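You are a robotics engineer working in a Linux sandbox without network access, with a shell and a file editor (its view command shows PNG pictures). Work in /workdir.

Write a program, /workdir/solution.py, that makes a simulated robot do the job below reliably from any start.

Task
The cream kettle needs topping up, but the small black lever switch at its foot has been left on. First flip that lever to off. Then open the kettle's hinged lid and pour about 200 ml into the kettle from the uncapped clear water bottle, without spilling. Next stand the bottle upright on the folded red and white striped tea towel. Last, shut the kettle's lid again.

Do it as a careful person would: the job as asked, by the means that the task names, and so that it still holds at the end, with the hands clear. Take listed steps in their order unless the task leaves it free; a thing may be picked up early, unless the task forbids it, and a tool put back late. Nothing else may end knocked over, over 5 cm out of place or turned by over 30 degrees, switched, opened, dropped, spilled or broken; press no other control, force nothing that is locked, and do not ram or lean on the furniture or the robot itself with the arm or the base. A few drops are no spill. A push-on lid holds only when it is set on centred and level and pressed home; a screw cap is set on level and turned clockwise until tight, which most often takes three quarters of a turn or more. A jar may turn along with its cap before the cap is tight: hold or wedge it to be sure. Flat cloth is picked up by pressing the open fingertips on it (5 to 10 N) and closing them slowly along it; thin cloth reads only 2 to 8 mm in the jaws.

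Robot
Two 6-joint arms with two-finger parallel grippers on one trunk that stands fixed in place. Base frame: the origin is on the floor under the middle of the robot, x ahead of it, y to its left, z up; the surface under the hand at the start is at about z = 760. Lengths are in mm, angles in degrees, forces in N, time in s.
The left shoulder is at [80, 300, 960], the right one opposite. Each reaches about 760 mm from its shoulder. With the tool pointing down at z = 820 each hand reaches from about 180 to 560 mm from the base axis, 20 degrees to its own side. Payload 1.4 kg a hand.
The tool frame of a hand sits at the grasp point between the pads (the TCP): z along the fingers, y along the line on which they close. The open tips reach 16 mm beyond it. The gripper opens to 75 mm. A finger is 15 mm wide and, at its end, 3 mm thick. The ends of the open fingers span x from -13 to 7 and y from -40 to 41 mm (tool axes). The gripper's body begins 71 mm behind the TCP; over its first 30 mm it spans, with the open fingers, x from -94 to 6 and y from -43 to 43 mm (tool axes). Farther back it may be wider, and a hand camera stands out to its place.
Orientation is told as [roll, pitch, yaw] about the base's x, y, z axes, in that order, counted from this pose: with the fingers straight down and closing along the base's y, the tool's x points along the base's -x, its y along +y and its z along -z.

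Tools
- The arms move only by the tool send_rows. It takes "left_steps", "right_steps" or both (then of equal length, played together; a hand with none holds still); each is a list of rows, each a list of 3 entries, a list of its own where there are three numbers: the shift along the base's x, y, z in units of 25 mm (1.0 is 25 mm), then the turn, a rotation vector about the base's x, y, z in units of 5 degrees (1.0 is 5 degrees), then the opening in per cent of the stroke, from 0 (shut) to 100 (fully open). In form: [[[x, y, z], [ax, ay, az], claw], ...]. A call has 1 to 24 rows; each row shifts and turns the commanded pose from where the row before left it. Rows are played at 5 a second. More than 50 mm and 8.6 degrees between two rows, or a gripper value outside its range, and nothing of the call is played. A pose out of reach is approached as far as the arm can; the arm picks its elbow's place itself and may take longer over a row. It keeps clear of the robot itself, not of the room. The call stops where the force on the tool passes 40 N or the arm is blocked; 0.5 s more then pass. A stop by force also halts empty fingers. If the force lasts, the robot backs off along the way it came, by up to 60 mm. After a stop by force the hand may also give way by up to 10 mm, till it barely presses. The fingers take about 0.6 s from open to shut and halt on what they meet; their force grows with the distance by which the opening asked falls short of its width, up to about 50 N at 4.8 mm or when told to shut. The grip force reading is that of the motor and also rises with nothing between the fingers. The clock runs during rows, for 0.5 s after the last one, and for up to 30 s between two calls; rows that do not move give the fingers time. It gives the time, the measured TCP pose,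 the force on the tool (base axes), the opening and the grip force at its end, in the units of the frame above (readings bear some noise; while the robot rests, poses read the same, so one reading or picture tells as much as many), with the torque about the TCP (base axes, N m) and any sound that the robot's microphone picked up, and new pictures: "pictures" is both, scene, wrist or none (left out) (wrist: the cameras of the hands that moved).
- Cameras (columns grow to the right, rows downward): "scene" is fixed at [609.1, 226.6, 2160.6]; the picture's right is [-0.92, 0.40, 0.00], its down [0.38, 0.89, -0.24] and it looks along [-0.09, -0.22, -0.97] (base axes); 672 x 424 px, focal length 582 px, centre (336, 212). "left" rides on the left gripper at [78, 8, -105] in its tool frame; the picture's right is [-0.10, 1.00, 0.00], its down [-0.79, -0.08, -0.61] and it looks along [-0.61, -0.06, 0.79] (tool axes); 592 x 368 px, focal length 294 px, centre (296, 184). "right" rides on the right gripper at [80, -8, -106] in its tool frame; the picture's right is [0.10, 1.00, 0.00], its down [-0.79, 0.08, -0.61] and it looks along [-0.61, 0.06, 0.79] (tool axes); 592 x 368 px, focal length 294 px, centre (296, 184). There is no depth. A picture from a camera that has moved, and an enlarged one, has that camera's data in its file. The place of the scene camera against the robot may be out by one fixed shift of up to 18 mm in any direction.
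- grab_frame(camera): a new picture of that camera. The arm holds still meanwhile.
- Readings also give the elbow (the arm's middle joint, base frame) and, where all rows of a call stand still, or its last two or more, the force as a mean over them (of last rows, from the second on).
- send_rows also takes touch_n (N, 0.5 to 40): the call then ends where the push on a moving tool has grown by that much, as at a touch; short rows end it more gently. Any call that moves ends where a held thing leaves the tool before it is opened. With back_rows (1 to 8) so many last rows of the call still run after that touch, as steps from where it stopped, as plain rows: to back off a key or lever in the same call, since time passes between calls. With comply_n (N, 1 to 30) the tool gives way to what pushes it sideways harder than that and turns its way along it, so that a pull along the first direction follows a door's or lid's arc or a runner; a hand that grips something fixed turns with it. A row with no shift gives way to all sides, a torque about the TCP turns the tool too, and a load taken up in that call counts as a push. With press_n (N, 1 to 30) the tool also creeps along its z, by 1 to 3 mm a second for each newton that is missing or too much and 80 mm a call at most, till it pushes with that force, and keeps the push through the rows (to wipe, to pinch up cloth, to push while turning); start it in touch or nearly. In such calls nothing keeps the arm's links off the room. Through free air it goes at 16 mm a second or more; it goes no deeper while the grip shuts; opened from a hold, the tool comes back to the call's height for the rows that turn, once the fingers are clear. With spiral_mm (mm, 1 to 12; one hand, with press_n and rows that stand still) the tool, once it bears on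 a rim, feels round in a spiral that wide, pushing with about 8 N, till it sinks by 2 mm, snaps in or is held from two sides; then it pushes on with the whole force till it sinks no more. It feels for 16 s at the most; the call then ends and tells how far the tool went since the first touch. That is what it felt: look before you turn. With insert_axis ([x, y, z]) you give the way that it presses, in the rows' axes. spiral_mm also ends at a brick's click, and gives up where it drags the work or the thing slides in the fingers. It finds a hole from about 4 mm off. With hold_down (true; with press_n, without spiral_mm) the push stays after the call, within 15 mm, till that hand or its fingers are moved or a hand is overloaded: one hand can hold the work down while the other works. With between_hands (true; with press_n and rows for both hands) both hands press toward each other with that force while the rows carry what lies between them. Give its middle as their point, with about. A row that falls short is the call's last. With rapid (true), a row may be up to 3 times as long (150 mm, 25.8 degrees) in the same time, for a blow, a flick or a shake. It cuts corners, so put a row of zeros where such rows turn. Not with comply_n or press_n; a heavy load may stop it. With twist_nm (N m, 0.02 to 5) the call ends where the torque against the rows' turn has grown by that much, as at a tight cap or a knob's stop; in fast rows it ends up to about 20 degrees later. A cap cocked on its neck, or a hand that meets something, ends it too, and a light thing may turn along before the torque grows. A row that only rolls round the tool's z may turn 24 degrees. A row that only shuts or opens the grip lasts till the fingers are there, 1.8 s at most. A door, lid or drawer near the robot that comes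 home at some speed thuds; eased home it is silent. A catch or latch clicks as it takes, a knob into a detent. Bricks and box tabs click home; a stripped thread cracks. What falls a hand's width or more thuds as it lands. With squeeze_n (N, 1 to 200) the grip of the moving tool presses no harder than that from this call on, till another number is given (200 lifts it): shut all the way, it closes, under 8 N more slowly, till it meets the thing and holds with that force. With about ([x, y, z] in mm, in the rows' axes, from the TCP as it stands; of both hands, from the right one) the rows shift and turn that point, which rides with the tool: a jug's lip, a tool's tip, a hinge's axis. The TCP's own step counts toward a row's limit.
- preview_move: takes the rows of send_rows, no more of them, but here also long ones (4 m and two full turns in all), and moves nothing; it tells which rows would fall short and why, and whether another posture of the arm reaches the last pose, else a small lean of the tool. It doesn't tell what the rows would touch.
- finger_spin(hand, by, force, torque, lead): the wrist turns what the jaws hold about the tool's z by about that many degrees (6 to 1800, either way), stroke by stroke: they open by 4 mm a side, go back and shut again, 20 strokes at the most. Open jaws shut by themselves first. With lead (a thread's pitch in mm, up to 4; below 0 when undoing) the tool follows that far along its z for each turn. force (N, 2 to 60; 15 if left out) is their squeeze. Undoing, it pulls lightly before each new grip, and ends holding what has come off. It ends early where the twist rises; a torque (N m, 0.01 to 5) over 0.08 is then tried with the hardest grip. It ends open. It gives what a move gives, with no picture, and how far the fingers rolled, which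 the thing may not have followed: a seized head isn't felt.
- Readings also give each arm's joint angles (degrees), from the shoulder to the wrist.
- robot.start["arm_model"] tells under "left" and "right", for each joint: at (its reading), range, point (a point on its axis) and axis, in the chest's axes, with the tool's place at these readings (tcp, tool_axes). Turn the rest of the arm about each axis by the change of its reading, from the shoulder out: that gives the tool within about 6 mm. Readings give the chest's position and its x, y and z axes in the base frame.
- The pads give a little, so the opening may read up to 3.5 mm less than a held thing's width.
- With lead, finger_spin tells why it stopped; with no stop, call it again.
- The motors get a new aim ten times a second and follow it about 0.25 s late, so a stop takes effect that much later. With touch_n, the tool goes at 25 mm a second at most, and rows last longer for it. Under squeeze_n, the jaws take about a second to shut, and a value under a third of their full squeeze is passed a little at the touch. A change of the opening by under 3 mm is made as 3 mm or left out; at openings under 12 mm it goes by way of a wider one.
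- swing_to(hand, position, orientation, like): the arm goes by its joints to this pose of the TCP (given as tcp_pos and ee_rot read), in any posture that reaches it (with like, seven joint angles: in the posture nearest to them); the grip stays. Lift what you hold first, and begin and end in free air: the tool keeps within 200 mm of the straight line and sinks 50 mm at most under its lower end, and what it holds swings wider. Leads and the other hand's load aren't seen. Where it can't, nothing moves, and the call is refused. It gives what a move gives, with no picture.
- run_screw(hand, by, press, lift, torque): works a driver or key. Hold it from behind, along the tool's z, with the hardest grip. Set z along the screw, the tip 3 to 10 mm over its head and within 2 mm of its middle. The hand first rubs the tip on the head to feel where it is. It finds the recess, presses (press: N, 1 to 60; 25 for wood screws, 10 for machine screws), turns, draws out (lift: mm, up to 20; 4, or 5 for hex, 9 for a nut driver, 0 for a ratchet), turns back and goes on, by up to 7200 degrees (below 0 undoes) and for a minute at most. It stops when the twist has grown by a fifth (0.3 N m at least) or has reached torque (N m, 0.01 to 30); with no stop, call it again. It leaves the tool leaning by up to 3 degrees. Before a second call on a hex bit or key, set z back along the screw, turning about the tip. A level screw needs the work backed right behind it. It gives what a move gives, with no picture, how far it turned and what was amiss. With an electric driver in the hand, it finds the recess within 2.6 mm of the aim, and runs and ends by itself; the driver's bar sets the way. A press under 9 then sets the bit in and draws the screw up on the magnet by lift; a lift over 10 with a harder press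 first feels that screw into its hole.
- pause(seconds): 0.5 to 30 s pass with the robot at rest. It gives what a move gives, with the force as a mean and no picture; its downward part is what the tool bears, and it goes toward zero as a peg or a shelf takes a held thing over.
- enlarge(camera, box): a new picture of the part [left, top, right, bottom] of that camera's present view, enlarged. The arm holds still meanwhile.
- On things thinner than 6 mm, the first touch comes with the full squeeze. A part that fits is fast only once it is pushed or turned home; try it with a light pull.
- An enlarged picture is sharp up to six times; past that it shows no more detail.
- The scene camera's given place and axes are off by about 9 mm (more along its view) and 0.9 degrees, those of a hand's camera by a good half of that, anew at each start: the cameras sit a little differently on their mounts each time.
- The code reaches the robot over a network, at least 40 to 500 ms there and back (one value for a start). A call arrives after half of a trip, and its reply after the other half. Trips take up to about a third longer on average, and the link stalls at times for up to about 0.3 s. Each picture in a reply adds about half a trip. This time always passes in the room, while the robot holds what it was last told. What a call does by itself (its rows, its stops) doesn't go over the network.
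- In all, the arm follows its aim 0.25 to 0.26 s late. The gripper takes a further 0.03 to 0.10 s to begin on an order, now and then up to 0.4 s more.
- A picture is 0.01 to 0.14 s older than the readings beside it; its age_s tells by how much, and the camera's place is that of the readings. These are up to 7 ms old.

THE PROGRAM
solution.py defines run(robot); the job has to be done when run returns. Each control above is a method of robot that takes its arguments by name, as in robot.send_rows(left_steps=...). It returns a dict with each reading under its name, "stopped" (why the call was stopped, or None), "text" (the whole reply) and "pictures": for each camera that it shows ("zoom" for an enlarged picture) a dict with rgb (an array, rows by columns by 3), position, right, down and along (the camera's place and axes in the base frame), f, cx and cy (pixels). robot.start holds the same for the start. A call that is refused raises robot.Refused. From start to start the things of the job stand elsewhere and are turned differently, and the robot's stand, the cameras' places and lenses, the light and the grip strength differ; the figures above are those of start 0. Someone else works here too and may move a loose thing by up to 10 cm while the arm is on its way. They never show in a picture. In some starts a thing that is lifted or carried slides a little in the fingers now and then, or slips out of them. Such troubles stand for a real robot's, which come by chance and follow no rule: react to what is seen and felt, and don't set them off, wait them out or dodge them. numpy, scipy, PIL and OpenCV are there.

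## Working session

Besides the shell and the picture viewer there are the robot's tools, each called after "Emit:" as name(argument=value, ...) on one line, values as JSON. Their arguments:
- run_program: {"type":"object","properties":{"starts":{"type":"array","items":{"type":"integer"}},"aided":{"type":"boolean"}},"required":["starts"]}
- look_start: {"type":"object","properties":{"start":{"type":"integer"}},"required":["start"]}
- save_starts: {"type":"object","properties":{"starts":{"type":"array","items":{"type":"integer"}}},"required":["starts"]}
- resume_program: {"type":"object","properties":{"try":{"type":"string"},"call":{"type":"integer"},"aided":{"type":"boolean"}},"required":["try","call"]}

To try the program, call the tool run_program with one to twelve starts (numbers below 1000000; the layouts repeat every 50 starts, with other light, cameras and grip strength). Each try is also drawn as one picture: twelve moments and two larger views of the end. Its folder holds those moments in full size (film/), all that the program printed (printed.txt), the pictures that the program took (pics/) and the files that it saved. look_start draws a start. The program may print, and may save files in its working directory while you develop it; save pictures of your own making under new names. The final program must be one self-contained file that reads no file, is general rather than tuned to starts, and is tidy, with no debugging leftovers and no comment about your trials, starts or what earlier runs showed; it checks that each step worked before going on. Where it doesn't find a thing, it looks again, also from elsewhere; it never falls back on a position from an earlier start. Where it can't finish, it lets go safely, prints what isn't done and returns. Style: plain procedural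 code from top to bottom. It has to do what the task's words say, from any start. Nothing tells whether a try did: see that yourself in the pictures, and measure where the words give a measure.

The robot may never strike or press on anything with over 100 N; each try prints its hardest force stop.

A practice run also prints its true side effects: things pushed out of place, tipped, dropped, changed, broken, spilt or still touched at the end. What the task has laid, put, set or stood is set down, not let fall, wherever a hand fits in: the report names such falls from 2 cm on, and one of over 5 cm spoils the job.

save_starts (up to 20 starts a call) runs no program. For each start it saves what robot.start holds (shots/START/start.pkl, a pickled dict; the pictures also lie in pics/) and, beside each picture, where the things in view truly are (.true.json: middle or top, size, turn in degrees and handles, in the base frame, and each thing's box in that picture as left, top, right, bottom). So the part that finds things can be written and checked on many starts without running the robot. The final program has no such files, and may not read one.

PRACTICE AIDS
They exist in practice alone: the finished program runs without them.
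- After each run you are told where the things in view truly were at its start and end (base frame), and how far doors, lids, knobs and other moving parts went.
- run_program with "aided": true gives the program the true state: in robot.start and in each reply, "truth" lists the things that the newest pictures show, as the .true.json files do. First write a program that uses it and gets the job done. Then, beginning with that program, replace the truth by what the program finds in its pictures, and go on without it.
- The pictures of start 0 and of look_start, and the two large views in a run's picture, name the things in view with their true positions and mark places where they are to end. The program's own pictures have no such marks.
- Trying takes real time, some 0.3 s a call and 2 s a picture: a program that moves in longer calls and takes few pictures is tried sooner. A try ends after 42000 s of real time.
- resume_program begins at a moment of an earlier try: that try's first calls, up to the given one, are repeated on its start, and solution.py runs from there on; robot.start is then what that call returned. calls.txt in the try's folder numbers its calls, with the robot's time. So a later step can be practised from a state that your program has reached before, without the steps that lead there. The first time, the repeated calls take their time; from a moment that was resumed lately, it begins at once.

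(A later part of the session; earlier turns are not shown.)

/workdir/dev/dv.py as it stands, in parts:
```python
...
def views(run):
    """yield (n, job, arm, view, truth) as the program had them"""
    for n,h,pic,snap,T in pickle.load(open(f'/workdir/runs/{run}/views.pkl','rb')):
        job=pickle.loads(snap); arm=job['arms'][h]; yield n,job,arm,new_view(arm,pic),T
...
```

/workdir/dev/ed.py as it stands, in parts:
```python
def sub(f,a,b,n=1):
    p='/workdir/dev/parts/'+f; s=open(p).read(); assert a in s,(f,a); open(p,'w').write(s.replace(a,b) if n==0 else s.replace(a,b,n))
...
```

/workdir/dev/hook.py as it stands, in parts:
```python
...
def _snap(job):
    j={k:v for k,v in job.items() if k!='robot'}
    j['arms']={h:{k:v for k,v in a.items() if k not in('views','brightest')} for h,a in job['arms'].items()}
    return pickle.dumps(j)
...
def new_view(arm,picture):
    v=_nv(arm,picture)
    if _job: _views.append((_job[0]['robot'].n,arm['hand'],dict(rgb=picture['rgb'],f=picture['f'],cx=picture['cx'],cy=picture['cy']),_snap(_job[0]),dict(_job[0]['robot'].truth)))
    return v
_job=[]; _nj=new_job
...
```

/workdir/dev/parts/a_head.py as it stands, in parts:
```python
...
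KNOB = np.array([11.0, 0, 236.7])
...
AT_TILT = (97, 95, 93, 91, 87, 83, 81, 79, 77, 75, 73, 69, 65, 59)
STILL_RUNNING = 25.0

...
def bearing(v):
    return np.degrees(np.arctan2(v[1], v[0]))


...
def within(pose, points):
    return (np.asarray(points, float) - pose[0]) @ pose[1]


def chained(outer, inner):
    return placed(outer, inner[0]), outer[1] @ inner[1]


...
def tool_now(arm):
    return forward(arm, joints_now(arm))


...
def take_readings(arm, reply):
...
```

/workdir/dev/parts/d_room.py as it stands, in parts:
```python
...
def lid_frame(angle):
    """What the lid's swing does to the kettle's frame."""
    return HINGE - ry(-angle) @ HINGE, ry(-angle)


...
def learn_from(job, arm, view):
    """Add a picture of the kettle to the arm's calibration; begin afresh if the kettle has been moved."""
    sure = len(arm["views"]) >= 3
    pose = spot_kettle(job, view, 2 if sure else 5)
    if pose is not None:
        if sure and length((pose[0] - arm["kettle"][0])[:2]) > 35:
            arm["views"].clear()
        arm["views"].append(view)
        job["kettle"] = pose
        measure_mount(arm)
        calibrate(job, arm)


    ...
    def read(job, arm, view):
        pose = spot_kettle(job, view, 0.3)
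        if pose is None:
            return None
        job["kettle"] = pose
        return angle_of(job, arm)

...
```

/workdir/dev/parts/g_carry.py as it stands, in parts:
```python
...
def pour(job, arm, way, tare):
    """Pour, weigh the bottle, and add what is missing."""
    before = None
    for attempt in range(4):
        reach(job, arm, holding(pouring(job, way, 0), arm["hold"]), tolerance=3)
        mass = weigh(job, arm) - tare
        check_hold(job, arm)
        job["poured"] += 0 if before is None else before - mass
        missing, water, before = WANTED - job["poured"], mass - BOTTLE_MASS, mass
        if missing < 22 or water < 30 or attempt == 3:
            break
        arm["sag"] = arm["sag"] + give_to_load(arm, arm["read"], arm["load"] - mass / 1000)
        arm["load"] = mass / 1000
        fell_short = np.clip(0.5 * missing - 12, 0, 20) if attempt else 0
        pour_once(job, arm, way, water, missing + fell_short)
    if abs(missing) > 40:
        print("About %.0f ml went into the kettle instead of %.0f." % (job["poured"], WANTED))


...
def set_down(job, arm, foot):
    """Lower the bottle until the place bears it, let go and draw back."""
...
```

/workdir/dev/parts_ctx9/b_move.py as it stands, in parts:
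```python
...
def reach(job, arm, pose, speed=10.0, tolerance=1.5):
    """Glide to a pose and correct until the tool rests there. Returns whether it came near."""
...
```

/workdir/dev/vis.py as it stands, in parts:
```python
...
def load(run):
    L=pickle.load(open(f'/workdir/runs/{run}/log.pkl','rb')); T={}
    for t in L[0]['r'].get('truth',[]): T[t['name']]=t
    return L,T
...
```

View /workdir/dev/s.png

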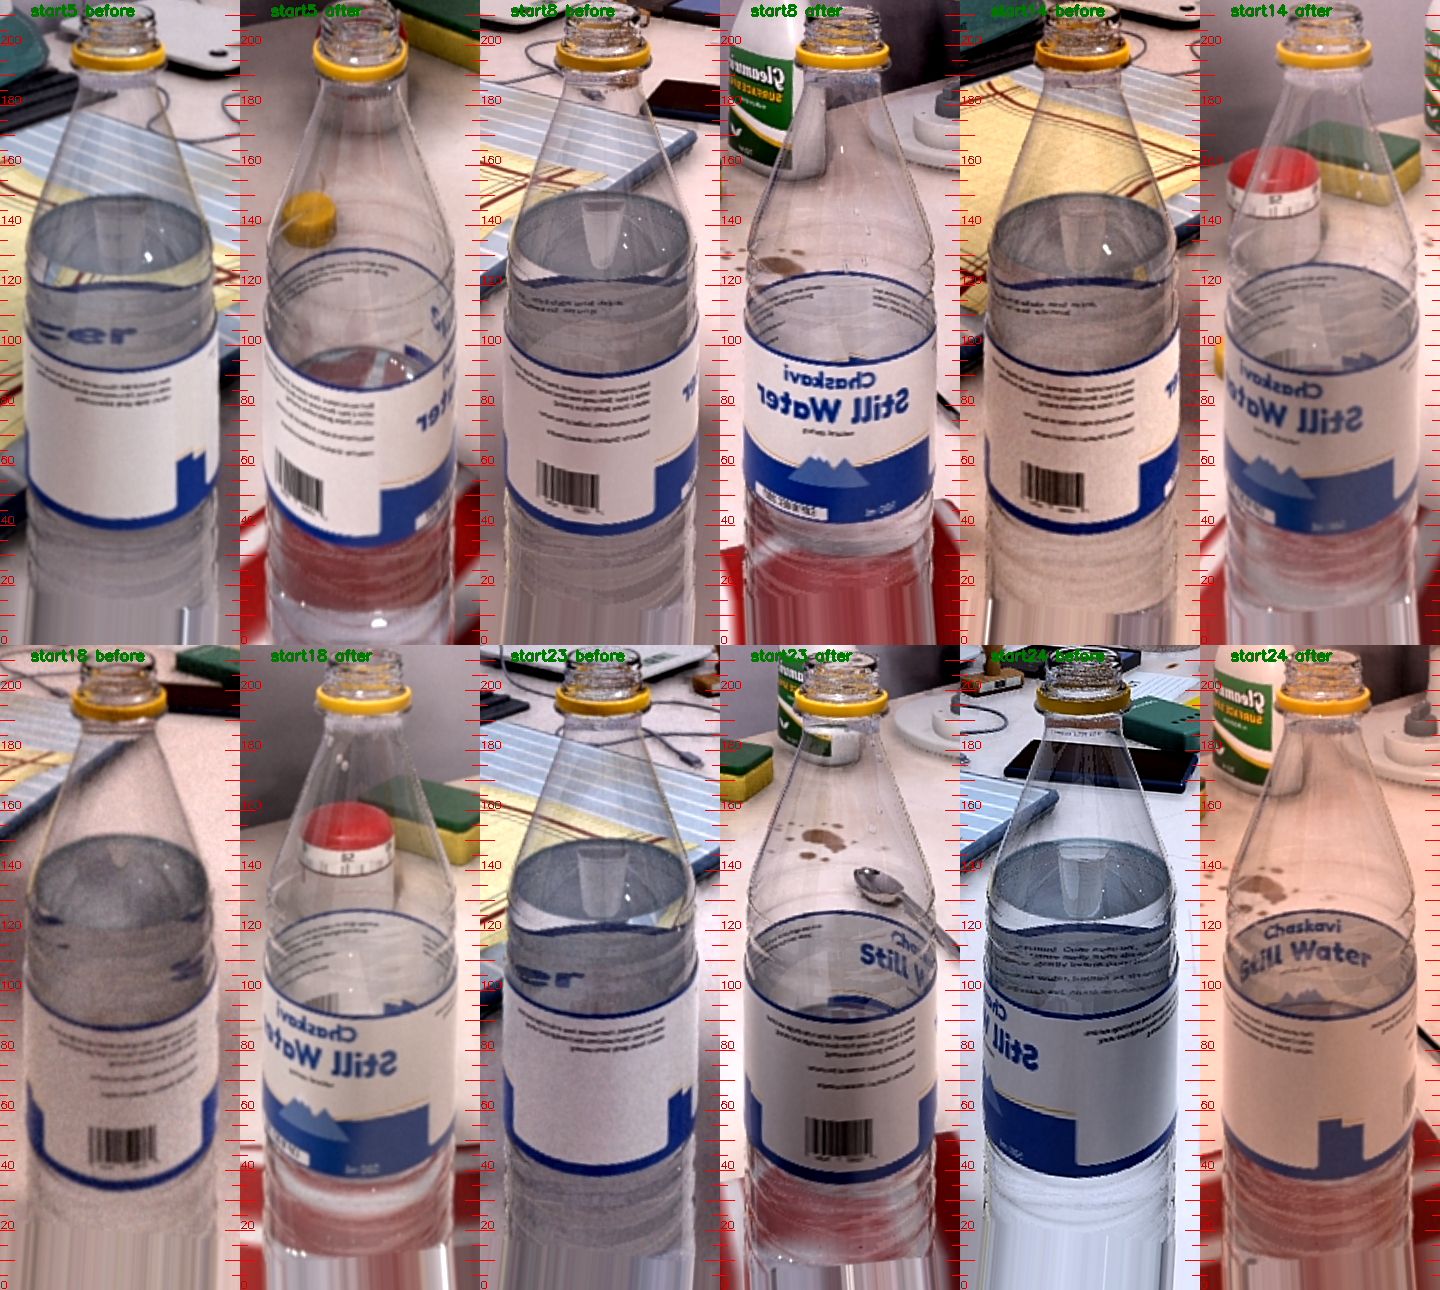

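```bash
cd /workdir/runs; grep -E "swing_lid|lid_angle|grip_lid|sight_kettle" 035_start24/out.txt | cut -c1-150; for d in 035_* 034_*; do echo -n "$d "; grep -E "swing_lid|lid_angle" $d/out.txt | sed 's/.*swing_lid/S/; s/.*lid_angle/A/; s/np.float64//g; s/.Kerr.*//' | tr '\n' ' '; echo; done; cat ../dev/t34.py
```

```text
 88- 91   235 sight_kettle right [ 48.  40. 114. -40. -51. -51.] 
119-122   294 sight_kettle right [ 31.  20. 116. -11. -10.  11.] 
122-132   310 grip_lid (True, 21.8)
140-145   349 swing_lid (True, 83.0, np.float64(82.0))
154-155   369 lid_angle ('left', 80.0, None, '')
160-162   390 sight_kettle left [-45.  35.  89.   8.  37. -33.] 
252-253   588 lid_angle ('left', 80.0, None, '')
258-260   604 sight_kettle right [ 20. -12. 131.   6.  19.  77.] 
260-270   621 grip_lid (False, 0.0)
279-280   641 lid_angle ('left', 0.0, None, '')
285-287   658 sight_kettle right [11. 17. 98. 22. 32. 65.] 
287-294   673 grip_lid (True, 22.2)
294-295   674 swing_lid (True, 1, np.float64(3.1))
307-308   699 lid_angle ('left', 0.0, None, '')
035_start14 S (True, 83.0, (81.4)) A ('right', 80.0, None, '') A ('right', 80.0, None, '') S (True, 1, (2.4)) A ('right', 0.0, None, '') 
035_start18 S (True, 83.0, (82.0)) A ('right', 80.0, None, '') A ('right', 80.0, None, '') S (True, 1, (1.7)) A ('right', 0.0, None, '') 
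035_start23 S (True, 83.0, (80.9)) A ('right', 80.0, None, '') A ('left', 80.0, None, '') S (True, 1, (2.4)) A ('left', 0.0, None, '') 
035_start24 S (True, 83.0, (82.0)) A ('left', 80.0, None, '') A ('left', 80.0, None, '') A ('left', 0.0, None, '') S (True, 1, (3.1)) A ('left', 0.0, None, '') 
035_start5 S (True, 83.0, (81.2)) A ('right', 80.0, None, '') A ('right', 80.0, None, '') S (True, 1, (3.7)) A ('right', 0.0, None, '') 
035_start8 S (True, 83.0, (81.6)) A ('right', 80.0, None, '') A ('right', 80.0, None, '') S (True, 1, (3.9)) A ('left', 0.0, None, '') 
034_start11 S (True, 83.0, (81.5)) A ('right', 80.0, 82.0,  A ('left', 80.0, 82.0,  S (True, 1, (1.8)) A ('left', 0.0, -0.0,  
034_start17 S (True, 24.0, (22.3)) S (True, 83.0, (81.7)) A ('right', 80.0, 82.0,  A ('right', 80.0, 82.0,  S (True, 14.0, (13.2)) A ('right', 0.0, 2.8,  S (True, 1, (3.4)) A ('right', 0.0, -0.0,  
034_start3 S (True, 83.0, (82.0)) A ('left', 80.0, 81.8,  
034_start32 S (True, 24.0, (23.8)) A ('right', 0.0, 2.9,  S (True, 24.0, (25.1)) S (True, 83.0, (79.5)) A ('right', 80.0, 81.8,  A ('right', 80.0, 81.8,  A ('right', 80.0, 81.8,  S (True, 22.0, (24.5)) A ('right', 0.0, 2.9,  S (True, 1, (2.0)) A ('right', 0.0, -0.0,  
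034_start4 S (True, 83.0, (82.0)) A ('right', 80.0, 82.0,  A ('left', 80.0, 82.0,  S (True, 1, (1.8)) A ('left', 0.0, -0.0,  
034_start43 S (True, 83.0, (80.3)) A ('right', 76.0, 81.9,  A ('right', 80.0, 81.9,  S (True, 1, (2.2)) A ('right', 0.0, -0.0,  
from dv import *
run=sys.argv[1]; a,b=map(int,sys.argv[2:4]); cols=int(sys.argv[4]); w=int(sys.argv[5]); ims=[]
for n,job,arm,v,T in views(run):
    if a<=n<=b: ims.append(label(v,f"{n} {arm['hand'][0]} {v['camera'][0].round().astype(int)}"))
tile(ims[:int(sys.argv[6]) if len(sys.argv)>6 else 12],cols,w)
```

```bash
cd /workdir/dev; export OMP_NUM_THREADS=1; cat dv.py | head -40; cat > t90.py <<'E'
from dv import *
import pickle
run=sys.argv[1]; a,b=map(int,sys.argv[2:4]); h=sys.argv[4]
log=pickle.load(open(f'/workdir/runs/{run}/log.pkl','rb'))
J=None
for n,job,arm,v,T in views(run):
    if n<=a: J=job
    if a-12<=n<=b+25: print(n,arm['hand'],job['kettle'][0].round(1),round(bearing(job['kettle'][1][:,0]),1))
arm=J['arms'][h]
for n in range(a,b+1):
    r=log[n][2]
    if h+'_tcp_pos' not in r: continue
    take_readings(arm,r); t=tool_now(arm)
    print(n,log[n][0],len(log[n][1].get(h+'_steps',[])),r['t'],within(chained(J['kettle'],lid_frame(J['lid'])),t[0])-KNOB,r[h+'_finger_gap'],r[h+'_finger_force'],r[h+'_ft_force'],arm['read'].round())
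E
python3 t90.py 035_start24 260 274 right
```

```text
"""dev harness: loads parts, logs robot calls"""
import sys,glob,pickle,time,traceback,os
import numpy as np
np.set_printoptions(precision=1,suppress=True,linewidth=200)
for _f in sorted(glob.glob('/workdir/dev/parts/*.py')): exec(compile(open(_f).read(),_f,'exec'),globals())
class Tap:
    def __init__(s,robot):
        s._r=robot; s.start=robot.start; s.Refused=robot.Refused; s.log=[('start',{},robot.start)]; s.truth={}; s.n=0; s._note(robot.start)
    def _note(s,r):
        for t in r.get('truth',[]): s.truth[t['name']]=t
    def __getattr__(s,name):
        f=getattr(s._r,name)
        def call(**kw):
            t0=time.time(); r=f(**kw); r['real']=time.time()-t0; s.n+=1; s.log.append((name,kw,r)); s._note(r)
            odd=[l for l in r['text'].split('\n') if not l.startswith(('left_','right_','t:','chest','head')) and 'joints allow' not in l] if name not in('grab_frame','enlarge') else []
            if odd or r.get('stopped'): print('   !',s.n,name,r.get('stopped'),odd)
            return r
        return call
def true_kettle(T):
    k=T['kettle']; a=np.radians(k['yaw']); K=np.array(k['centre'])-31.4*np.array([np.cos(a),np.sin(a),0]); K[2]=760
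    return K,rz(k['yaw']+180)
def dump(job,name='job.pkl'):
    j={k:v for k,v in job.items() if k not in('robot','seen','reply')}
    j['arms']={h:{k:v for k,v in a.items() if k!='views'} for h,a in job['arms'].items()}
    j['calls']=job['robot'].n
    pickle.dump(j,open(name,'wb'))
def restore(robot,path):
    job=pickle.load(open(path,'rb')); job['robot']=robot; job['seen']=[]
    for a in job['arms'].values(): a['views']=[]
    return job
def harness(robot,body,quiet=True):
    if quiet: sys.stdout=open('out.txt','w',buffering=1)
    tap=Tap(robot); t=time.time()
    try: body(tap)
    except Exception: print(traceback.format_exc()); sys.__stdout__.write(traceback.format_exc()[-600:])
    finally:
        print('calls',tap.n,'real',round(time.time()-t),'cpu',round(time.process_time())); pickle.dump(tap.log,open('log.pkl','wb'))
def say(job,arm,tag,pose=None):
    now=tool_now(arm); e='' if pose is None else f"err {now[0]-pose[0]} {turn_of(now[1]@pose[1].T)}"
    print(f"{job['robot'].n:3d} {job['reply']['t']:6.1f} {arm['hand'][0]} {tag:10s}",now[0],e,'F',arm['force'],'T',list(arm['torque'].round(2).tolist()),'gap',arm['gap'],job['reply'][arm['hand']+'_finger_force'])
248 left [651.8  -7.5 759.6] 89.2
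252 left [651.8  -7.5 759.6] 89.2
253 left [652.5  -9.7 760.2] 88.2
256 left [652.5  -9.7 760.2] 88.2
257 left [652.5  -9.7 760.2] 88.2
260 right [652.5  -9.7 760.2] 88.2
279 left [653.5  -2.7 761.5] 89.0
280 left [651.9  -9.2 762.3] 88.5
283 left [651.9  -9.2 762.3] 88.5
284 left [651.9  -9.2 762.3] 88.5
287 right [651.9  -9.2 762.3] 88.5
261 send_rows 4 606.2 [-32.2 271.8   0.2] 41.4 0.0 [1.4, 1.0, 2.4] [ 20. -12. 131.   6.  20.  77.]
262 send_rows 15 609.9 [65.3 89.8 14.8] 41.4 0.0 [-3.8, -1.6, 0.7] [ 24.  20. 119. -62. -18.  80.]
263 send_rows 5 611.5 [-8.5 50.7 -2.1] 41.4 0.0 [-4.6, -2.2, 1.5] [ 22.  38. 113. -75. -17.  80.]
264 send_rows 5 613.1 [-4.6 28.5 -3.4] 41.4 0.0 [-4.1, -1.7, 1.9] [ 21.  40. 107. -71. -16.  80.]
265 send_rows 8 615.3 [  4.1  -4.6 -10.7] 41.4 0.1 [-5.9, -1.8, 1.4] [ 21.  45.  96. -64. -15.  80.]
266 send_rows 2 616.3 [  3.6  -4.8 -11. ] 41.4 0.1 [-5.0, -2.5, 2.7] [ 21.  45.  96. -64. -15.  80.]
267 send_rows 2 617.4 [  4.1  -4.8 -11.1] 41.4 0.0 [-3.5, -1.6, 0.9] [ 21.  45.  96. -64. -15.  81.]
268 send_rows 2 618.4 [  0.7  -4.4 -13.3] 41.4 0.0 [-3.1, -1.2, -0.4] [ 21.  45.  96. -63. -16.  80.]
269 send_rows 4 619.8 [  1.2  -3.9 -15.1] 41.4 0.0 [-1.2, -2.1, -0.5] [ 21.  45.  96. -64. -15.  80.]
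270 send_rows 4 621.4 [  2.1  -3.6 -15.1] 0.0 42.4 [-1.8, 0.1, 0.2] [ 21.  45.  96. -64. -15.  80.]
271 send_rows 4 623.0 [  2.7  -3.3 -16. ] 41.8 0.1 [-0.5, -0.4, -0.2] [ 21.  45.  96. -64. -15.  80.]
272 send_rows 4 624.4 [ -4.4   0.1 -13.1] 41.8 0.1 [7.4, 3.4, -2.5] [ 21.  44.  98. -65. -15.  80.]
273 send_rows 7 626.4 [-11.2  47.7   0.7] 41.8 0.1 [7.2, 2.3, -3.0] [ 22.  38. 113. -74. -16.  80.]
274 send_rows 4 628.0 [-10.8  47.9   1.1] 74.7 0.0 [3.8, 1.3, -1.5] [ 22.  38. 113. -74. -16.  80.]
```

```bash
cd /workdir/dev; python3 - <<'E'
from ed import *
sub('a_head.py','STILL_RUNNING = 25.0','STILL_RUNNING = 31.0')
sub('g_carry.py','np.clip(0.5 * missing - 12, 0, 20)','min(0.5 * missing - 18, 20)')
E
python3 build.py dev
```

```text
1839 lines
```

Emit:
run_program(starts=[25,27,29,30,31,33,34,36,38,39,40,48])

```text
start 25: the program did not end by itself; ended at 214 s after 83 calls; force stops 0; side effects: none; picture: runs/036_start25/film.png
truly, at the start (base frame, mm): kettle switch middle [504.0, -115.0, 789.0], turned to 14.0 degrees (shut 0.0, open 14.0); kettle lid middle [601.0, -63.0, 975.0], turned to -0.0 degrees (shut 0.0, open 82.0); water bottle middle [450.0, 229.0, 866.0], turned 175.0 degrees; kettle middle [600.0, -91.0, 874.0], turned -90.0 degrees; folded tea towel middle [336.0, -104.0, 768.0], turned 91.0 degrees; lid middle [350.0, -300.0, 766.0], turned -90.0 degrees; dial middle [430.0, -400.0, 808.0], turned to 0.0 degrees (shut 0.0, open 355.0); kitchen timer middle [430.0, -400.0, 777.0], turned -90.0 degrees; coffee jar middle [300.0, -450.0, 841.0], turned -90.0 degrees; teaspoon middle [490.0, -170.0, 767.0], turned -78.0 degrees; sponge middle [540.0, -460.0, 776.0]; spray bottle trigger middle [664.0, -424.0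, 985.0], turned to -0.0 degrees (shut 0.0, open 20.0); spray bottle middle [670.0, -460.0, 895.0], turned -80.0 degrees; kettle base middle [600.0, -60.0, 771.0], turned -90.0 degrees; creased handkerchief middle [668.0, 297.0, 777.0], its own corners [[526.0, 435.0, 778.0], [528.0, 176.0, 780.0], [793.0, 170.0, 777.0], [791.0, 429.0, 781.0]], 100% lying open; table ironing board middle [665.0, 300.0, 768.0], turned -90.0 degrees
truly, at the end (base frame, mm): kettle switch middle [504.0, -115.0, 789.0], turned to 14.0 degrees (shut 0.0, open 14.0); kettle lid middle [601.0, -63.0, 975.0], turned to -0.0 degrees (shut 0.0, open 82.0); water bottle middle [450.0, 229.0, 866.0], turned 175.0 degrees; kettle middle [600.0, -91.0, 874.0], turned -90.0 degrees; folded tea towel middle [336.0, -104.0, 768.0], turned 91.0 degrees; kettle base middle [600.0, -60.0, 771.0], turned -90.0 degrees; teaspoon middle [490.0, -170.0, 767.0], turned -78.0 degrees; kettle cord middle [763.0, -59.0, 791.0]; lid middle [350.0, -300.0, 766.0], turned -90.0 degrees; dial middle [430.0, -400.0, 808.0], turned to 0.0 degrees (shut 0.0, open 355.0); kitchen timer middle [430.0, -400.0, 777.0], turned -90.0 degrees; creased handkerchief middle [668.0, 297.0, 777.0], its own corners [[526.0, 435.0, 778.0], [528.0, 176.0, 780.0], [793.0, 170.0, 777.0], [791.0, 429.0, 781.0]], 100% lying open; table ironing board middle [665.0, 300.0, 768.0], turned -90.0 degrees; kettle plug middle [890.0, 35.0, 781.0], turned -88.0 degrees
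truly, parts that move: kettle switch turns from 0 (shut) to 14 (open) degrees: 14 at the start, 14 to 14 on the way, 14 at the end; kettle lid turns from 0 (shut) to 82 (open) degrees: -0 at the start, -0 to -0 on the way, -0 at the end; dial turns from 0 (shut) to 355 (open) degrees: 0 at the start, 0 to 0 on the way, 0 at the end; spray bottle trigger turns from 0 (shut) to 20 (open) degrees: -0 at the start, -0 to -0 on the way, -0 at the end; desk fan speed dial turns from 0 (shut) to 120 (open) degrees: 0 at the start, 0 to 0 on the way, 0 at the end; desk fan vanes turns from 0 (shut) to 180 (open) degrees: 0 at the start, 0 to 0 on the way, 0 at the end

start 27: the program ran to its end; ended at 820 s after 286 calls; force stops 0; side effects: none; picture: runs/036_start27/film.png
truly, at the start (base frame, mm): kettle switch middle [554.0, -65.0, 789.0], turned to 14.0 degrees (shut 0.0, open 14.0); kettle lid middle [651.0, -13.0, 975.0], turned to -0.0 degrees (shut 0.0, open 82.0); water bottle middle [342.0, 215.0, 866.0], turned 87.0 degrees; kettle middle [650.0, -41.0, 874.0], turned -90.0 degrees; folded tea towel middle [344.0, -23.0, 768.0], turned 55.0 degrees; lid middle [350.0, -400.0, 913.0], turned -90.0 degrees; coffee jar middle [350.0, -400.0, 841.0], turned -90.0 degrees; dial middle [480.0, -350.0, 808.0], turned to 0.0 degrees (shut 0.0, open 355.0); lid middle [400.0, -250.0, 766.0], turned -90.0 degrees; kitchen timer middle [480.0, -350.0, 777.0], turned -90.0 degrees; sponge middle [590.0, -410.0, 776.0]; teaspoon middle [540.0, -120.0, 767.0], turned -78.0 degrees; spray bottle trigger middle [714.0, -374.0, 985.0], turned to -0.0 degrees (shut 0.0, open 20.0); creased handkerchief middle [718.0, 347.0, 777.0], its own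 corners [[576.0, 485.0, 778.0], [578.0, 226.0, 780.0], [843.0, 220.0, 777.0], [841.0, 479.0, 781.0]], 100% lying open; table ironing board middle [715.0, 350.0, 768.0], turned -90.0 degrees; spray bottle middle [720.0, -410.0, 895.0], turned -80.0 degrees
truly, at the end (base frame, mm): kettle switch middle [553.0, -58.0, 798.0], turned to 0.0 degrees (shut 0.0, open 14.0); kettle lid middle [652.0, -10.0, 975.0], turned to -0.0 degrees (shut 0.0, open 82.0); water bottle middle [348.0, -26.0, 883.0], turned 93.0 degrees; kettle middle [650.0, -38.0, 874.0], turned -92.0 degrees; folded tea towel middle [344.0, -23.0, 768.0], turned 55.0 degrees; lid middle [350.0, -400.0, 913.0], turned -90.0 degrees; coffee jar middle [350.0, -400.0, 841.0], turned -90.0 degrees; lid middle [400.0, -250.0, 766.0], turned -90.0 degrees; dial middle [480.0, -350.0, 808.0], turned to 0.0 degrees (shut 0.0, open 355.0); kitchen timer middle [480.0, -350.0, 777.0], turned -90.0 degrees; teaspoon middle [540.0, -120.0, 767.0], turned -78.0 degrees; sponge middle [590.0, -410.0, 776.0]; spray bottle trigger middle [714.0, -374.0, 985.0], turned to -0.0 degrees (shut 0.0, open 20.0)
truly, parts that move: kettle switch turns from 0 (shut) to 14 (open) degrees: 14 at the start, -0 to 14 on the way, 0 at the end; kettle lid turns from 0 (shut) to 82 (open) degrees: -0 at the start, -0 to 82 on the way, -0 at the end; dial turns from 0 (shut) to 355 (open) degrees: 0 at the start, 0 to 0 on the way, 0 at the end; spray bottle trigger turns from 0 (shut) to 20 (open) degrees: -0 at the start, -0 to -0 on the way, -0 at the end; desk fan vanes turns from 0 (shut) to 180 (open) degrees: 0 at the start, 0 to 0 on the way, 0 at the end; desk fan speed dial turns from 0 (shut) to 120 (open) degrees: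 0 at the start, 0 to 0 on the way, 0 at the end
Done; about 197 ml were poured.

start 29: the program ran to its end; ended at 774 s after 301 calls; force stops 0; side effects: none; picture: runs/036_start29/film.png
truly, at the start (base frame, mm): kettle switch middle [554.0, -115.0, 789.0], turned to 14.0 degrees (shut 0.0, open 14.0); kettle lid middle [651.0, -63.0, 975.0], turned to -0.0 degrees (shut 0.0, open 82.0); water bottle middle [409.0, 198.0, 866.0], turned 80.0 degrees; kettle middle [650.0, -91.0, 874.0], turned -90.0 degrees; folded tea towel middle [377.0, -42.0, 768.0], turned -88.0 degrees; lid middle [400.0, -300.0, 766.0], turned -90.0 degrees; dial middle [480.0, -400.0, 808.0], turned to 0.0 degrees (shut 0.0, open 355.0); coffee jar middle [350.0, -450.0, 841.0], turned -90.0 degrees; kitchen timer middle [480.0, -400.0, 777.0], turned -90.0 degrees; teaspoon middle [540.0, -170.0, 767.0], turned -78.0 degrees; sponge middle [590.0, -460.0, 776.0]; creased handkerchief middle [718.0, 297.0, 777.0], its own corners [[576.0, 435.0, 778.0], [578.0, 176.0, 780.0], [843.0, 170.0, 777.0], [841.0, 429.0, 781.0]], 100% lying open; table ironing board middle [715.0, 300.0, 768.0], turned -90.0 degrees; spray bottle middle [720.0, -460.0, 895.0], turned -80.0 degrees; kettle base middle [650.0, -60.0, 771.0], turned -90.0 degrees; mobile phone middle [575.0, 625.0, 765.0], turned 76.0 degrees
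truly, at the end (base frame, mm): kettle switch middle [553.0, -111.0, 798.0], turned to 0.0 degrees (shut 0.0, open 14.0); kettle lid middle [652.0, -61.0, 975.0], turned to -0.0 degrees (shut 0.0, open 82.0); water bottle middle [379.0, -44.0, 883.0], turned 89.0 degrees; kettle middle [650.0, -89.0, 874.0], turned -91.0 degrees; folded tea towel middle [377.0, -42.0, 768.0], turned -88.0 degrees; lid middle [350.0, -450.0, 913.0], turned -90.0 degrees; coffee jar middle [350.0, -450.0, 841.0], turned -90.0 degrees; lid middle [400.0, -300.0, 766.0], turned -90.0 degrees; dial middle [480.0, -400.0, 808.0], turned to 0.0 degrees (shut 0.0, open 355.0); kitchen timer middle [480.0, -400.0, 777.0], turned -90.0 degrees; teaspoon middle [540.0, -170.0, 767.0], turned -78.0 degrees
truly, parts that move: kettle switch turns from 0 (shut) to 14 (open) degrees: 14 at the start, -0 to 14 on the way, 0 at the end; kettle lid turns from 0 (shut) to 82 (open) degrees: -0 at the start, -0 to 82 on the way, -0 at the end; dial turns from 0 (shut) to 355 (open) degrees: 0 at the start, 0 to 0 on the way, 0 at the end; spray bottle trigger turns from 0 (shut) to 20 (open) degrees: -0 at the start, -0 to -0 on the way, -0 at the end; desk fan speed dial turns from 0 (shut) to 120 (open) degrees: 0 at the start, 0 to 0 on the way, 0 at the end; desk fan vanes turns from 0 (shut) to 180 (open) degrees: 0 at the start, 0 to 0 on the way, 0 at the end
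Done; about 179 ml were poured.

start 30: the program ran to its end; ended at 716 s after 290 calls; force stops 0; side effects: none; picture: runs/036_start30/film.png
truly, at the start (base frame, mm): kettle switch middle [604.0, -165.0, 789.0], turned to 14.0 degrees (shut 0.0, open 14.0); kettle lid middle [701.0, -113.0, 975.0], turned to -0.0 degrees (shut 0.0, open 82.0); water bottle middle [541.0, 144.0, 866.0], turned 87.0 degrees; kettle middle [700.0, -141.0, 874.0], turned -90.0 degrees; folded tea towel middle [414.0, -161.0, 768.0], turned 70.0 degrees; lid middle [450.0, -350.0, 766.0], turned -90.0 degrees; lid middle [400.0, -500.0, 913.0], turned -90.0 degrees; coffee jar middle [400.0, -500.0, 841.0], turned -90.0 degrees; dial middle [530.0, -450.0, 808.0], turned to 0.0 degrees (shut 0.0, open 355.0); kitchen timer middle [530.0, -450.0, 777.0], turned -90.0 degrees; teaspoon middle [590.0, -220.0, 767.0], turned -78.0 degrees; sponge middle [640.0, -510.0, 776.0]; mobile phone middle [625.0, 575.0, 765.0], turned 76.0 degrees; kettle base middle [700.0, -110.0, 771.0], turned -90.0 degrees; table ironing board middle [765.0, 250.0, 768.0], turned -90.0 degrees; creased handkerchief middle [768.0, 247.0, 777.0], its own corners [[626.0, 385.0, 778.0], [628.0, 126.0, 780.0], [893.0, 120.0, 777.0], [891.0, 379.0, 781.0]], 100% lying open
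truly, at the end (base frame, mm): kettle switch middle [604.0, -165.0, 798.0], turned to 0.0 degrees (shut 0.0, open 14.0); kettle lid middle [701.0, -112.0, 975.0], turned to -0.0 degrees (shut 0.0, open 82.0); water bottle middle [417.0, -159.0, 883.0], turned 35.0 degrees; kettle middle [701.0, -140.0, 874.0], turned -90.0 degrees; folded tea towel middle [414.0, -161.0, 768.0], turned 70.0 degrees; lid middle [400.0, -500.0, 913.0], turned -90.0 degrees; coffee jar middle [400.0, -500.0, 841.0], turned -90.0 degrees; lid middle [450.0, -350.0, 766.0], turned -90.0 degrees; dial middle [530.0, -450.0, 808.0], turned to 0.0 degrees (shut 0.0, open 355.0); kitchen timer middle [530.0, -450.0, 777.0], turned -90.0 degrees; teaspoon middle [590.0, -220.0, 767.0], turned -78.0 degrees
truly, parts that move: kettle switch turns from 0 (shut) to 14 (open) degrees: 14 at the start, -0 to 14 on the way, 0 at the end; kettle lid turns from 0 (shut) to 82 (open) degrees: -0 at the start, -0 to 82 on the way, -0 at the end; dial turns from 0 (shut) to 355 (open) degrees: 0 at the start, 0 to 0 on the way, 0 at the end; spray bottle trigger turns from 0 (shut) to 20 (open) degrees: -0 at the start, -0 to -0 on the way, -0 at the end; desk fan speed dial turns from 0 (shut) to 120 (open) degrees: 0 at the start, 0 to 0 on the way, 0 at the end; desk fan vanes turns from 0 (shut) to 180 (open) degrees: 0 at the start, 0 to 0 on the way, 0 at the end
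Done; about 188 ml were poured.

start 31: the program ran to its end; ended at 938 s after 323 calls; force stops 0; side effects: none; picture: runs/036_start31/film.png
truly, at the start (base frame, mm): kettle switch middle [554.0, -65.0, 789.0], turned to 14.0 degrees (shut 0.0, open 14.0); kettle lid middle [651.0, -13.0, 975.0], turned to -0.0 degrees (shut 0.0, open 82.0); water bottle middle [393.0, 130.0, 866.0], turned -130.0 degrees; kettle middle [650.0, -41.0, 874.0], turned -90.0 degrees; folded tea towel middle [356.0, -95.0, 768.0], turned 117.0 degrees; lid middle [350.0, -400.0, 913.0], turned -90.0 degrees; coffee jar middle [350.0, -400.0, 841.0], turned -90.0 degrees; dial middle [480.0, -350.0, 808.0], turned to 0.0 degrees (shut 0.0, open 355.0); lid middle [400.0, -250.0, 766.0], turned -90.0 degrees; kitchen timer middle [480.0, -350.0, 777.0], turned -90.0 degrees; sponge middle [590.0, -410.0, 776.0]; teaspoon middle [540.0, -120.0, 767.0], turned -78.0 degrees; spray bottle trigger middle [714.0, -374.0, 985.0], turned to -0.0 degrees (shut 0.0, open 20.0); creased handkerchief middle [718.0, 347.0, 777.0], its own corners [[576.0, 485.0, 778.0], [578.0, 226.0, 780.0], [843.0, 220.0, 777.0], [841.0, 479.0, 781.0]], 100% lying open; table ironing board middle [715.0, 350.0, 768.0], turned -90.0 degrees; spray bottle middle [720.0, -410.0, 895.0], turned -80.0 degrees
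truly, at the end (base frame, mm): kettle switch middle [553.0, -57.0, 798.0], turned to 0.0 degrees (shut 0.0, open 14.0); kettle lid middle [652.0, -10.0, 975.0], turned to -0.0 degrees (shut 0.0, open 82.0); water bottle middle [359.0, -99.0, 883.0], turned -119.0 degrees; kettle middle [650.0, -37.0, 874.0], turned -92.0 degrees; folded tea towel middle [356.0, -95.0, 768.0], turned 117.0 degrees; lid middle [350.0, -400.0, 913.0], turned -90.0 degrees; coffee jar middle [350.0, -400.0, 841.0], turned -90.0 degrees; lid middle [400.0, -250.0, 766.0], turned -90.0 degrees; dial middle [480.0, -350.0, 808.0], turned to 0.0 degrees (shut 0.0, open 355.0); kitchen timer middle [480.0, -350.0, 777.0], turned -90.0 degrees; teaspoon middle [540.0, -120.0, 767.0], turned -78.0 degrees; sponge middle [590.0, -410.0, 776.0]; spray bottle trigger middle [714.0, -374.0, 985.0], turned to -0.0 degrees (shut 0.0, open 20.0)
truly, parts that move: kettle switch turns from 0 (shut) to 14 (open) degrees: 14 at the start, -0 to 14 on the way, 0 at the end; kettle lid turns from 0 (shut) to 82 (open) degrees: -0 at the start, -0 to 82 on the way, -0 at the end; dial turns from 0 (shut) to 355 (open) degrees: 0 at the start, 0 to 0 on the way, 0 at the end; spray bottle trigger turns from 0 (shut) to 20 (open) degrees: -0 at the start, -0 to -0 on the way, -0 at the end; desk fan speed dial turns from 0 (shut) to 120 (open) degrees: 0 at the start, 0 to 0 on the way, 0 at the end; desk fan vanes turns from 0 (shut) to 180 (open) degrees: 0 at the start, 0 to 0 on the way, 0 at the end
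Done; about 200 ml were poured.

start 33: the simulator could not run this start; take another

start 34: the simulator could not run this start; take another

start 36: the simulator could not run this start; take another

start 38: the simulator could not run this start; take another

start 39: the simulator could not run this start; take another

start 40: the program ran to its end; ended at 1020 s after 388 calls; force stops 0; side effects: none; picture: runs/036_start40/film.png
truly, at the start (base frame, mm): kettle switch middle [554.0, -115.0, 789.0], turned to 14.0 degrees (shut 0.0, open 14.0); kettle lid middle [651.0, -63.0, 975.0], turned to -0.0 degrees (shut 0.0, open 82.0); water bottle middle [352.0, 175.0, 866.0], turned -122.0 degrees; kettle middle [650.0, -91.0, 874.0], turned -90.0 degrees; folded tea towel middle [327.0, -82.0, 768.0], turned -73.0 degrees; lid middle [400.0, -300.0, 766.0], turned -90.0 degrees; dial middle [480.0, -400.0, 808.0], turned to 0.0 degrees (shut 0.0, open 355.0); lid middle [350.0, -450.0, 913.0], turned -90.0 degrees; coffee jar middle [350.0, -450.0, 841.0], turned -90.0 degrees; kitchen timer middle [480.0, -400.0, 777.0], turned -90.0 degrees; teaspoon middle [540.0, -170.0, 767.0], turned -78.0 degrees; sponge middle [590.0, -460.0, 776.0]; creased handkerchief middle [718.0, 297.0, 777.0], its own corners [[576.0, 435.0, 778.0], [578.0, 176.0, 780.0], [843.0, 170.0, 777.0], [841.0, 429.0, 781.0]], 100% lying open; table ironing board middle [715.0, 300.0, 768.0], turned -90.0 degrees; spray bottle trigger middle [714.0, -424.0, 985.0], turned to -0.0 degrees (shut 0.0, open 20.0); spray bottle middle [720.0, -460.0, 895.0], turned -80.0 degrees
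truly, at the end (base frame, mm): kettle switch middle [552.0, -113.0, 798.0], turned to 0.0 degrees (shut 0.0, open 14.0); kettle lid middle [650.0, -64.0, 975.0], turned to -0.0 degrees (shut 0.0, open 82.0); water bottle middle [328.0, -87.0, 883.0], turned -107.0 degrees; kettle middle [649.0, -92.0, 874.0], turned -91.0 degrees; folded tea towel middle [327.0, -82.0, 768.0], turned -73.0 degrees; lid middle [350.0, -450.0, 913.0], turned -90.0 degrees; coffee jar middle [350.0, -450.0, 841.0], turned -90.0 degrees; lid middle [400.0, -300.0, 766.0], turned -90.0 degrees; dial middle [480.0, -400.0, 808.0], turned to 0.0 degrees (shut 0.0, open 355.0); kitchen timer middle [480.0, -400.0, 777.0], turned -90.0 degrees; teaspoon middle [540.0, -170.0, 767.0], turned -78.0 degrees
truly, parts that move: kettle switch turns from 0 (shut) to 14 (open) degrees: 14 at the start, -0 to 14 on the way, 0 at the end; kettle lid turns from 0 (shut) to 82 (open) degrees: -0 at the start, -0 to 82 on the way, -0 at the end; dial turns from 0 (shut) to 355 (open) degrees: 0 at the start, 0 to 0 on the way, 0 at the end; spray bottle trigger turns from 0 (shut) to 20 (open) degrees: -0 at the start, -0 to -0 on the way, -0 at the end; desk fan speed dial turns from 0 (shut) to 120 (open) degrees: 0 at the start, 0 to 0 on the way, 0 at the end; desk fan vanes turns from 0 (shut) to 180 (open) degrees: 0 at the start, 0 to 0 on the way, 0 at the end
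Done; about 198 ml were poured.

start 48: the simulator could not run this start; take another
```

```bash
cd /workdir/runs; free -m; nproc; dmesg 2>/dev/null | tail -8 | cut -c1-200; ls -la 036_start25 036_start33 2>&1 | head -30; cat 036_start25/printed.txt; tail -5 036_start25/out.txt; tail -3 036_start25/calls.txt | cut -c1-200; for d in 036_*; do echo $d $(tail -1 $d/out.txt | cut -c1-100); done
```

```text
               total        used        free      shared  buff/cache   available
Mem:            3984         337        3621          13         249        3647
Swap:              0           0           0
2
036_start25:
total 1648
drwxr-xr-x  4 agent agent    4096 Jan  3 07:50 .
drwxr-xr-x 92 agent agent    4096 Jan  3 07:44 ..
-rw-r--r--  1 agent agent    1706 Jan  1  1970 calls.txt
drwxr-xr-x  2 agent agent    4096 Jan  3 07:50 film
-rw-r--r--  1 agent agent 1574411 Jan  1  1970 film.png
-rw-r--r--  1 agent agent     326 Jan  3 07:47 out.txt
drwxr-xr-x  2 agent agent    4096 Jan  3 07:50 pics
-rw-r--r--  1 agent agent       0 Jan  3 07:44 printed.txt
-rw-r--r--  1 agent agent   85881 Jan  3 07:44 solution.py

036_start33:
total 112
drwxr-xr-x  4 agent agent  4096 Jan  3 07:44 .
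drwxr-xr-x 92 agent agent  4096 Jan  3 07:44 ..
drwxr-xr-x  2 agent agent 12288 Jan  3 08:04 .link
-rw-r--r--  1 agent agent  2064 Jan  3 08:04 out.txt
drwxr-xr-x  2 agent agent  4096 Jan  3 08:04 pics
-rw-r--r--  1 agent agent     0 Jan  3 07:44 printed.txt
-rw-r--r--  1 agent agent 85881 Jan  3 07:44 solution.py
  6- 20    50 study_kettle left 6  off [-0.  -0.8  0.2  1.7  0.4 -0.4]
 20- 34    81 study_kettle right 6  off [-0.  -0.3  0.1  3.1  0.1  1.6]
 34- 39    90 find bottle [454.1 233.7 760. ] true None
 39- 51   127 find towel [339.  -91.5 777. ] true None
 51- 72   185 study_kettle left 12  off [ 0.  -0.1 -0.7  2.5  0.5 -0.8]
81 210.5 s send_rows
82 214.3 s send_rows
83 214.4 s grab_frame
036_start25 51- 72 185 study_kettle left 12 off [ 0. -0.1 -0.7 2.5 0.5 -0.8]
036_start27 calls 286 real 2921 cpu 112
036_start29 calls 301 real 2864 cpu 114
036_start30 calls 290 real 2825 cpu 114
036_start31 calls 323 real 3671 cpu 122
036_start33 209-210 490 check_hold [86.7 0.5 28.7] [-53.5 0.4 -20.6] gap 58.1
036_start34 192-193 539 sight_bottle True
036_start36 65- 86 211 study_kettle left 12 off [ 0. -0.3 -0.8 0.5 2. 4.4]
036_start38 93- 93 275 plan_hook ('right', (20, 33, -90))
036_start39 203-204 522 sight_bottle True
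036_start40 calls 388 real 3239 cpu 119
036_start48 212-213 498 check_hold [85.1 1.5 29.1] [-53.5 0.3 -20.6] gap 57.0
```

```bash
cd /workdir/dev; python3 - <<'E'
from ed import *
sub('d_room.py','arm["views"].append(view)','arm["views"].append({key: view[key] for key in ("f", "centre", "read", "edges")})')
s=open('hook.py').read()
s=s.replace("s.log.append((name,kw,r))","s.log.append((name,kw,{a:b for a,b in r.items() if a!='pictures'}))")
s=s.replace("_snap(_job[0]),dict(_job[0]['robot'].truth)))","__import__('zlib').compress(_snap(_job[0]),1),dict(_job[0]['robot'].truth)))")
open('hook.py','w').write(s)
E
sed -n 41,70p dv.py; cat > sm.sh <<'E'
#!/bin/bash
cd /workdir/runs; for d in $1*; do echo -n "== $d: "; grep -E "MISS| ! |False|plan_|weigh|MOVED|lever_angle|lid_angle|check_hold|set_down|Error" $d/out.txt | sed -E 's/^ *[0-9]+- *([0-9]+) +[0-9]+ /\1:/; s/array//g; s/, None, ..\)/)/; s/[0-9]+:weigh /W/; s/ +! ([0-9]+) send_rows None ..heard: ([a-z]+).*/\2/; s/ +! ([0-9]+) send_rows None .*out of reach.*/\1:OOR/; s/[0-9]+:check_hold \[ *([0-9]+).*gap (.*)/h\1,\2/; s/plan_(lid|hook|bottle) \(.(.)[a-z]+.,? ?(-?[0-9]*).*/\1\2\3/; s/[0-9]+:(lid|lever)_angle \(.[a-z]+., (.*)\)/A\2/; s/set_down.*/SD/' | tr '\n' ' ' | cut -c1-900; echo; done
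E
chmod +x sm.sh; ./sm.sh 036
```

```text
def tile(ims,cols,w=None,out='/workdir/dev/s.png'):
    ims=[np.clip(i,0,255).astype(np.uint8) for i in ims]
    w=w or ims[0].shape[1]; h=round(ims[0].shape[0]*w/ims[0].shape[1])
    ims=[cv2.resize(i,(w,h),interpolation=cv2.INTER_AREA if i.shape[1]>w else cv2.INTER_CUBIC) for i in ims]
    ims+= [ims[0]*0]*(-len(ims)%cols)
    cv2.imwrite(out,np.vstack([np.hstack(ims[i:i+cols]) for i in range(0,len(ims),cols)])[...,::-1])
def replay(run,jobfile):
    """yield (n, job, arm, view, reply) for each wrist picture of a logged run"""
    L=pickle.load(open(f'/workdir/runs/{run}/log.pkl','rb')); job=pickle.load(open(jobfile if '/' in jobfile else f'/workdir/runs/{run}/{jobfile}','rb'))
    job['truth']={}
    for a in job['arms'].values(): a.setdefault('slack',np.zeros(6)); a.setdefault('tcp',WRIST_TO_TCP)
    for n,(name,kw,r) in enumerate(L):
        for t in r.get('truth',[]): job['truth'][t['name']]=t
        if 'left_tcp_pos' in r:
            for a in job['arms'].values(): take_readings(a,r)
        if name in('grab_frame','enlarge') and kw['camera'] in SIDES:
            arm=job['arms'][kw['camera']]; yield n,job,arm,new_view(arm,list(r['pictures'].values())[0]),r
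def dots(im,uv,col=(0,255,0),r=1.2):
    for u in np.reshape(uv,(-1,2)): cv2.circle(im,tuple(int(x) for x in np.round((np.clip(u,-99,3000)-.5)*16)),int(r*16),col,-1,cv2.LINE_AA,4)
    return im
def lines(im,uv,col=(0,255,0),closed=True):
    cv2.polylines(im,[np.round((np.clip(uv,-999,3000)-.5)*16).astype(np.int32)],closed,col,1,cv2.LINE_AA,4); return im
def views(run):
    """yield (n, job, arm, view, truth) as the program had them"""
    for n,h,pic,snap,T in pickle.load(open(f'/workdir/runs/{run}/views.pkl','rb')):
        job=pickle.loads(snap); arm=job['arms'][h]; yield n,job,arm,new_view(arm,pic),T
def label(v,s,w=592):
    im=np.ascontiguousarray(np.clip(v['rgb'] if isinstance(v,dict) else v,0,255).astype(np.uint8)); cv2.putText(im,str(s),(5,20),0,.6,(0,255,0),2); return im
== 036_start25: 
== 036_start27: 87:hookr click A4.0 118:lidr-80 A80.0 158:bottler W11 h85,57.7 W454 h85,57.7 W257 h84,56.8 h88,55.9 240:SD A80.0 258:lidr-75 click A0.0 

== 036_start29: 94:hookr click A-1.0 128:lidr-80 A80.0 176:bottler W26 h86,56.7 W471 h86,56.7 W292 h87,56.0 h87,56.0 254:SD A76.0 272:lidr-75 click A0.0 

== 036_start30: 93:hookr click A-1.0 121:lidr-80 A80.0 160:bottler W38 h85,57.0 W476 h85,57.0 W288 h85,57.0 h85,57.0 241:SD A80.0 258:lidr-100 click A0.0 

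== 036_start31: 91:hookr click A-1.0 124:lidr-80 A80.0 161:bottler W18 h83,58.3 W456 h83,58.3 W306 h85,57.4 W256 h88,56.8 h86,56.8 275:SD A80.0 292:lidr-95 click A0.0 

== 036_start33: 89:hookr click A-1.0 138:lidr-80 A80.0 177:bottler W16 h86,58.1 

== 036_start34: 94:hookr click A-1.0 126:lidr-80 A80.0 172:bottler W3 

== 036_start36: 
== 036_start38: 93:hookr 

== 036_start39: 102:hookr click A-2.0 131:lidr-80 A80.0 178:bottler W12 

== 036_start40: 91:hookr click A-1.0 122:lidr-80 A80.0 167:bottler W14 h86,57.7 W458 h85,57.7 W260 h86,57.7 h85,57.7 245:SD A80.0 260:lidr-75 A0.0 296:lidl-80 A0.0 328:lidl-80 A0.0 362:lidl-80 click A0.0 

== 036_start48: 116:hookr click A-2.0 144:lidr-80 A80.0 183:bottler W11 h85,57.0 
```

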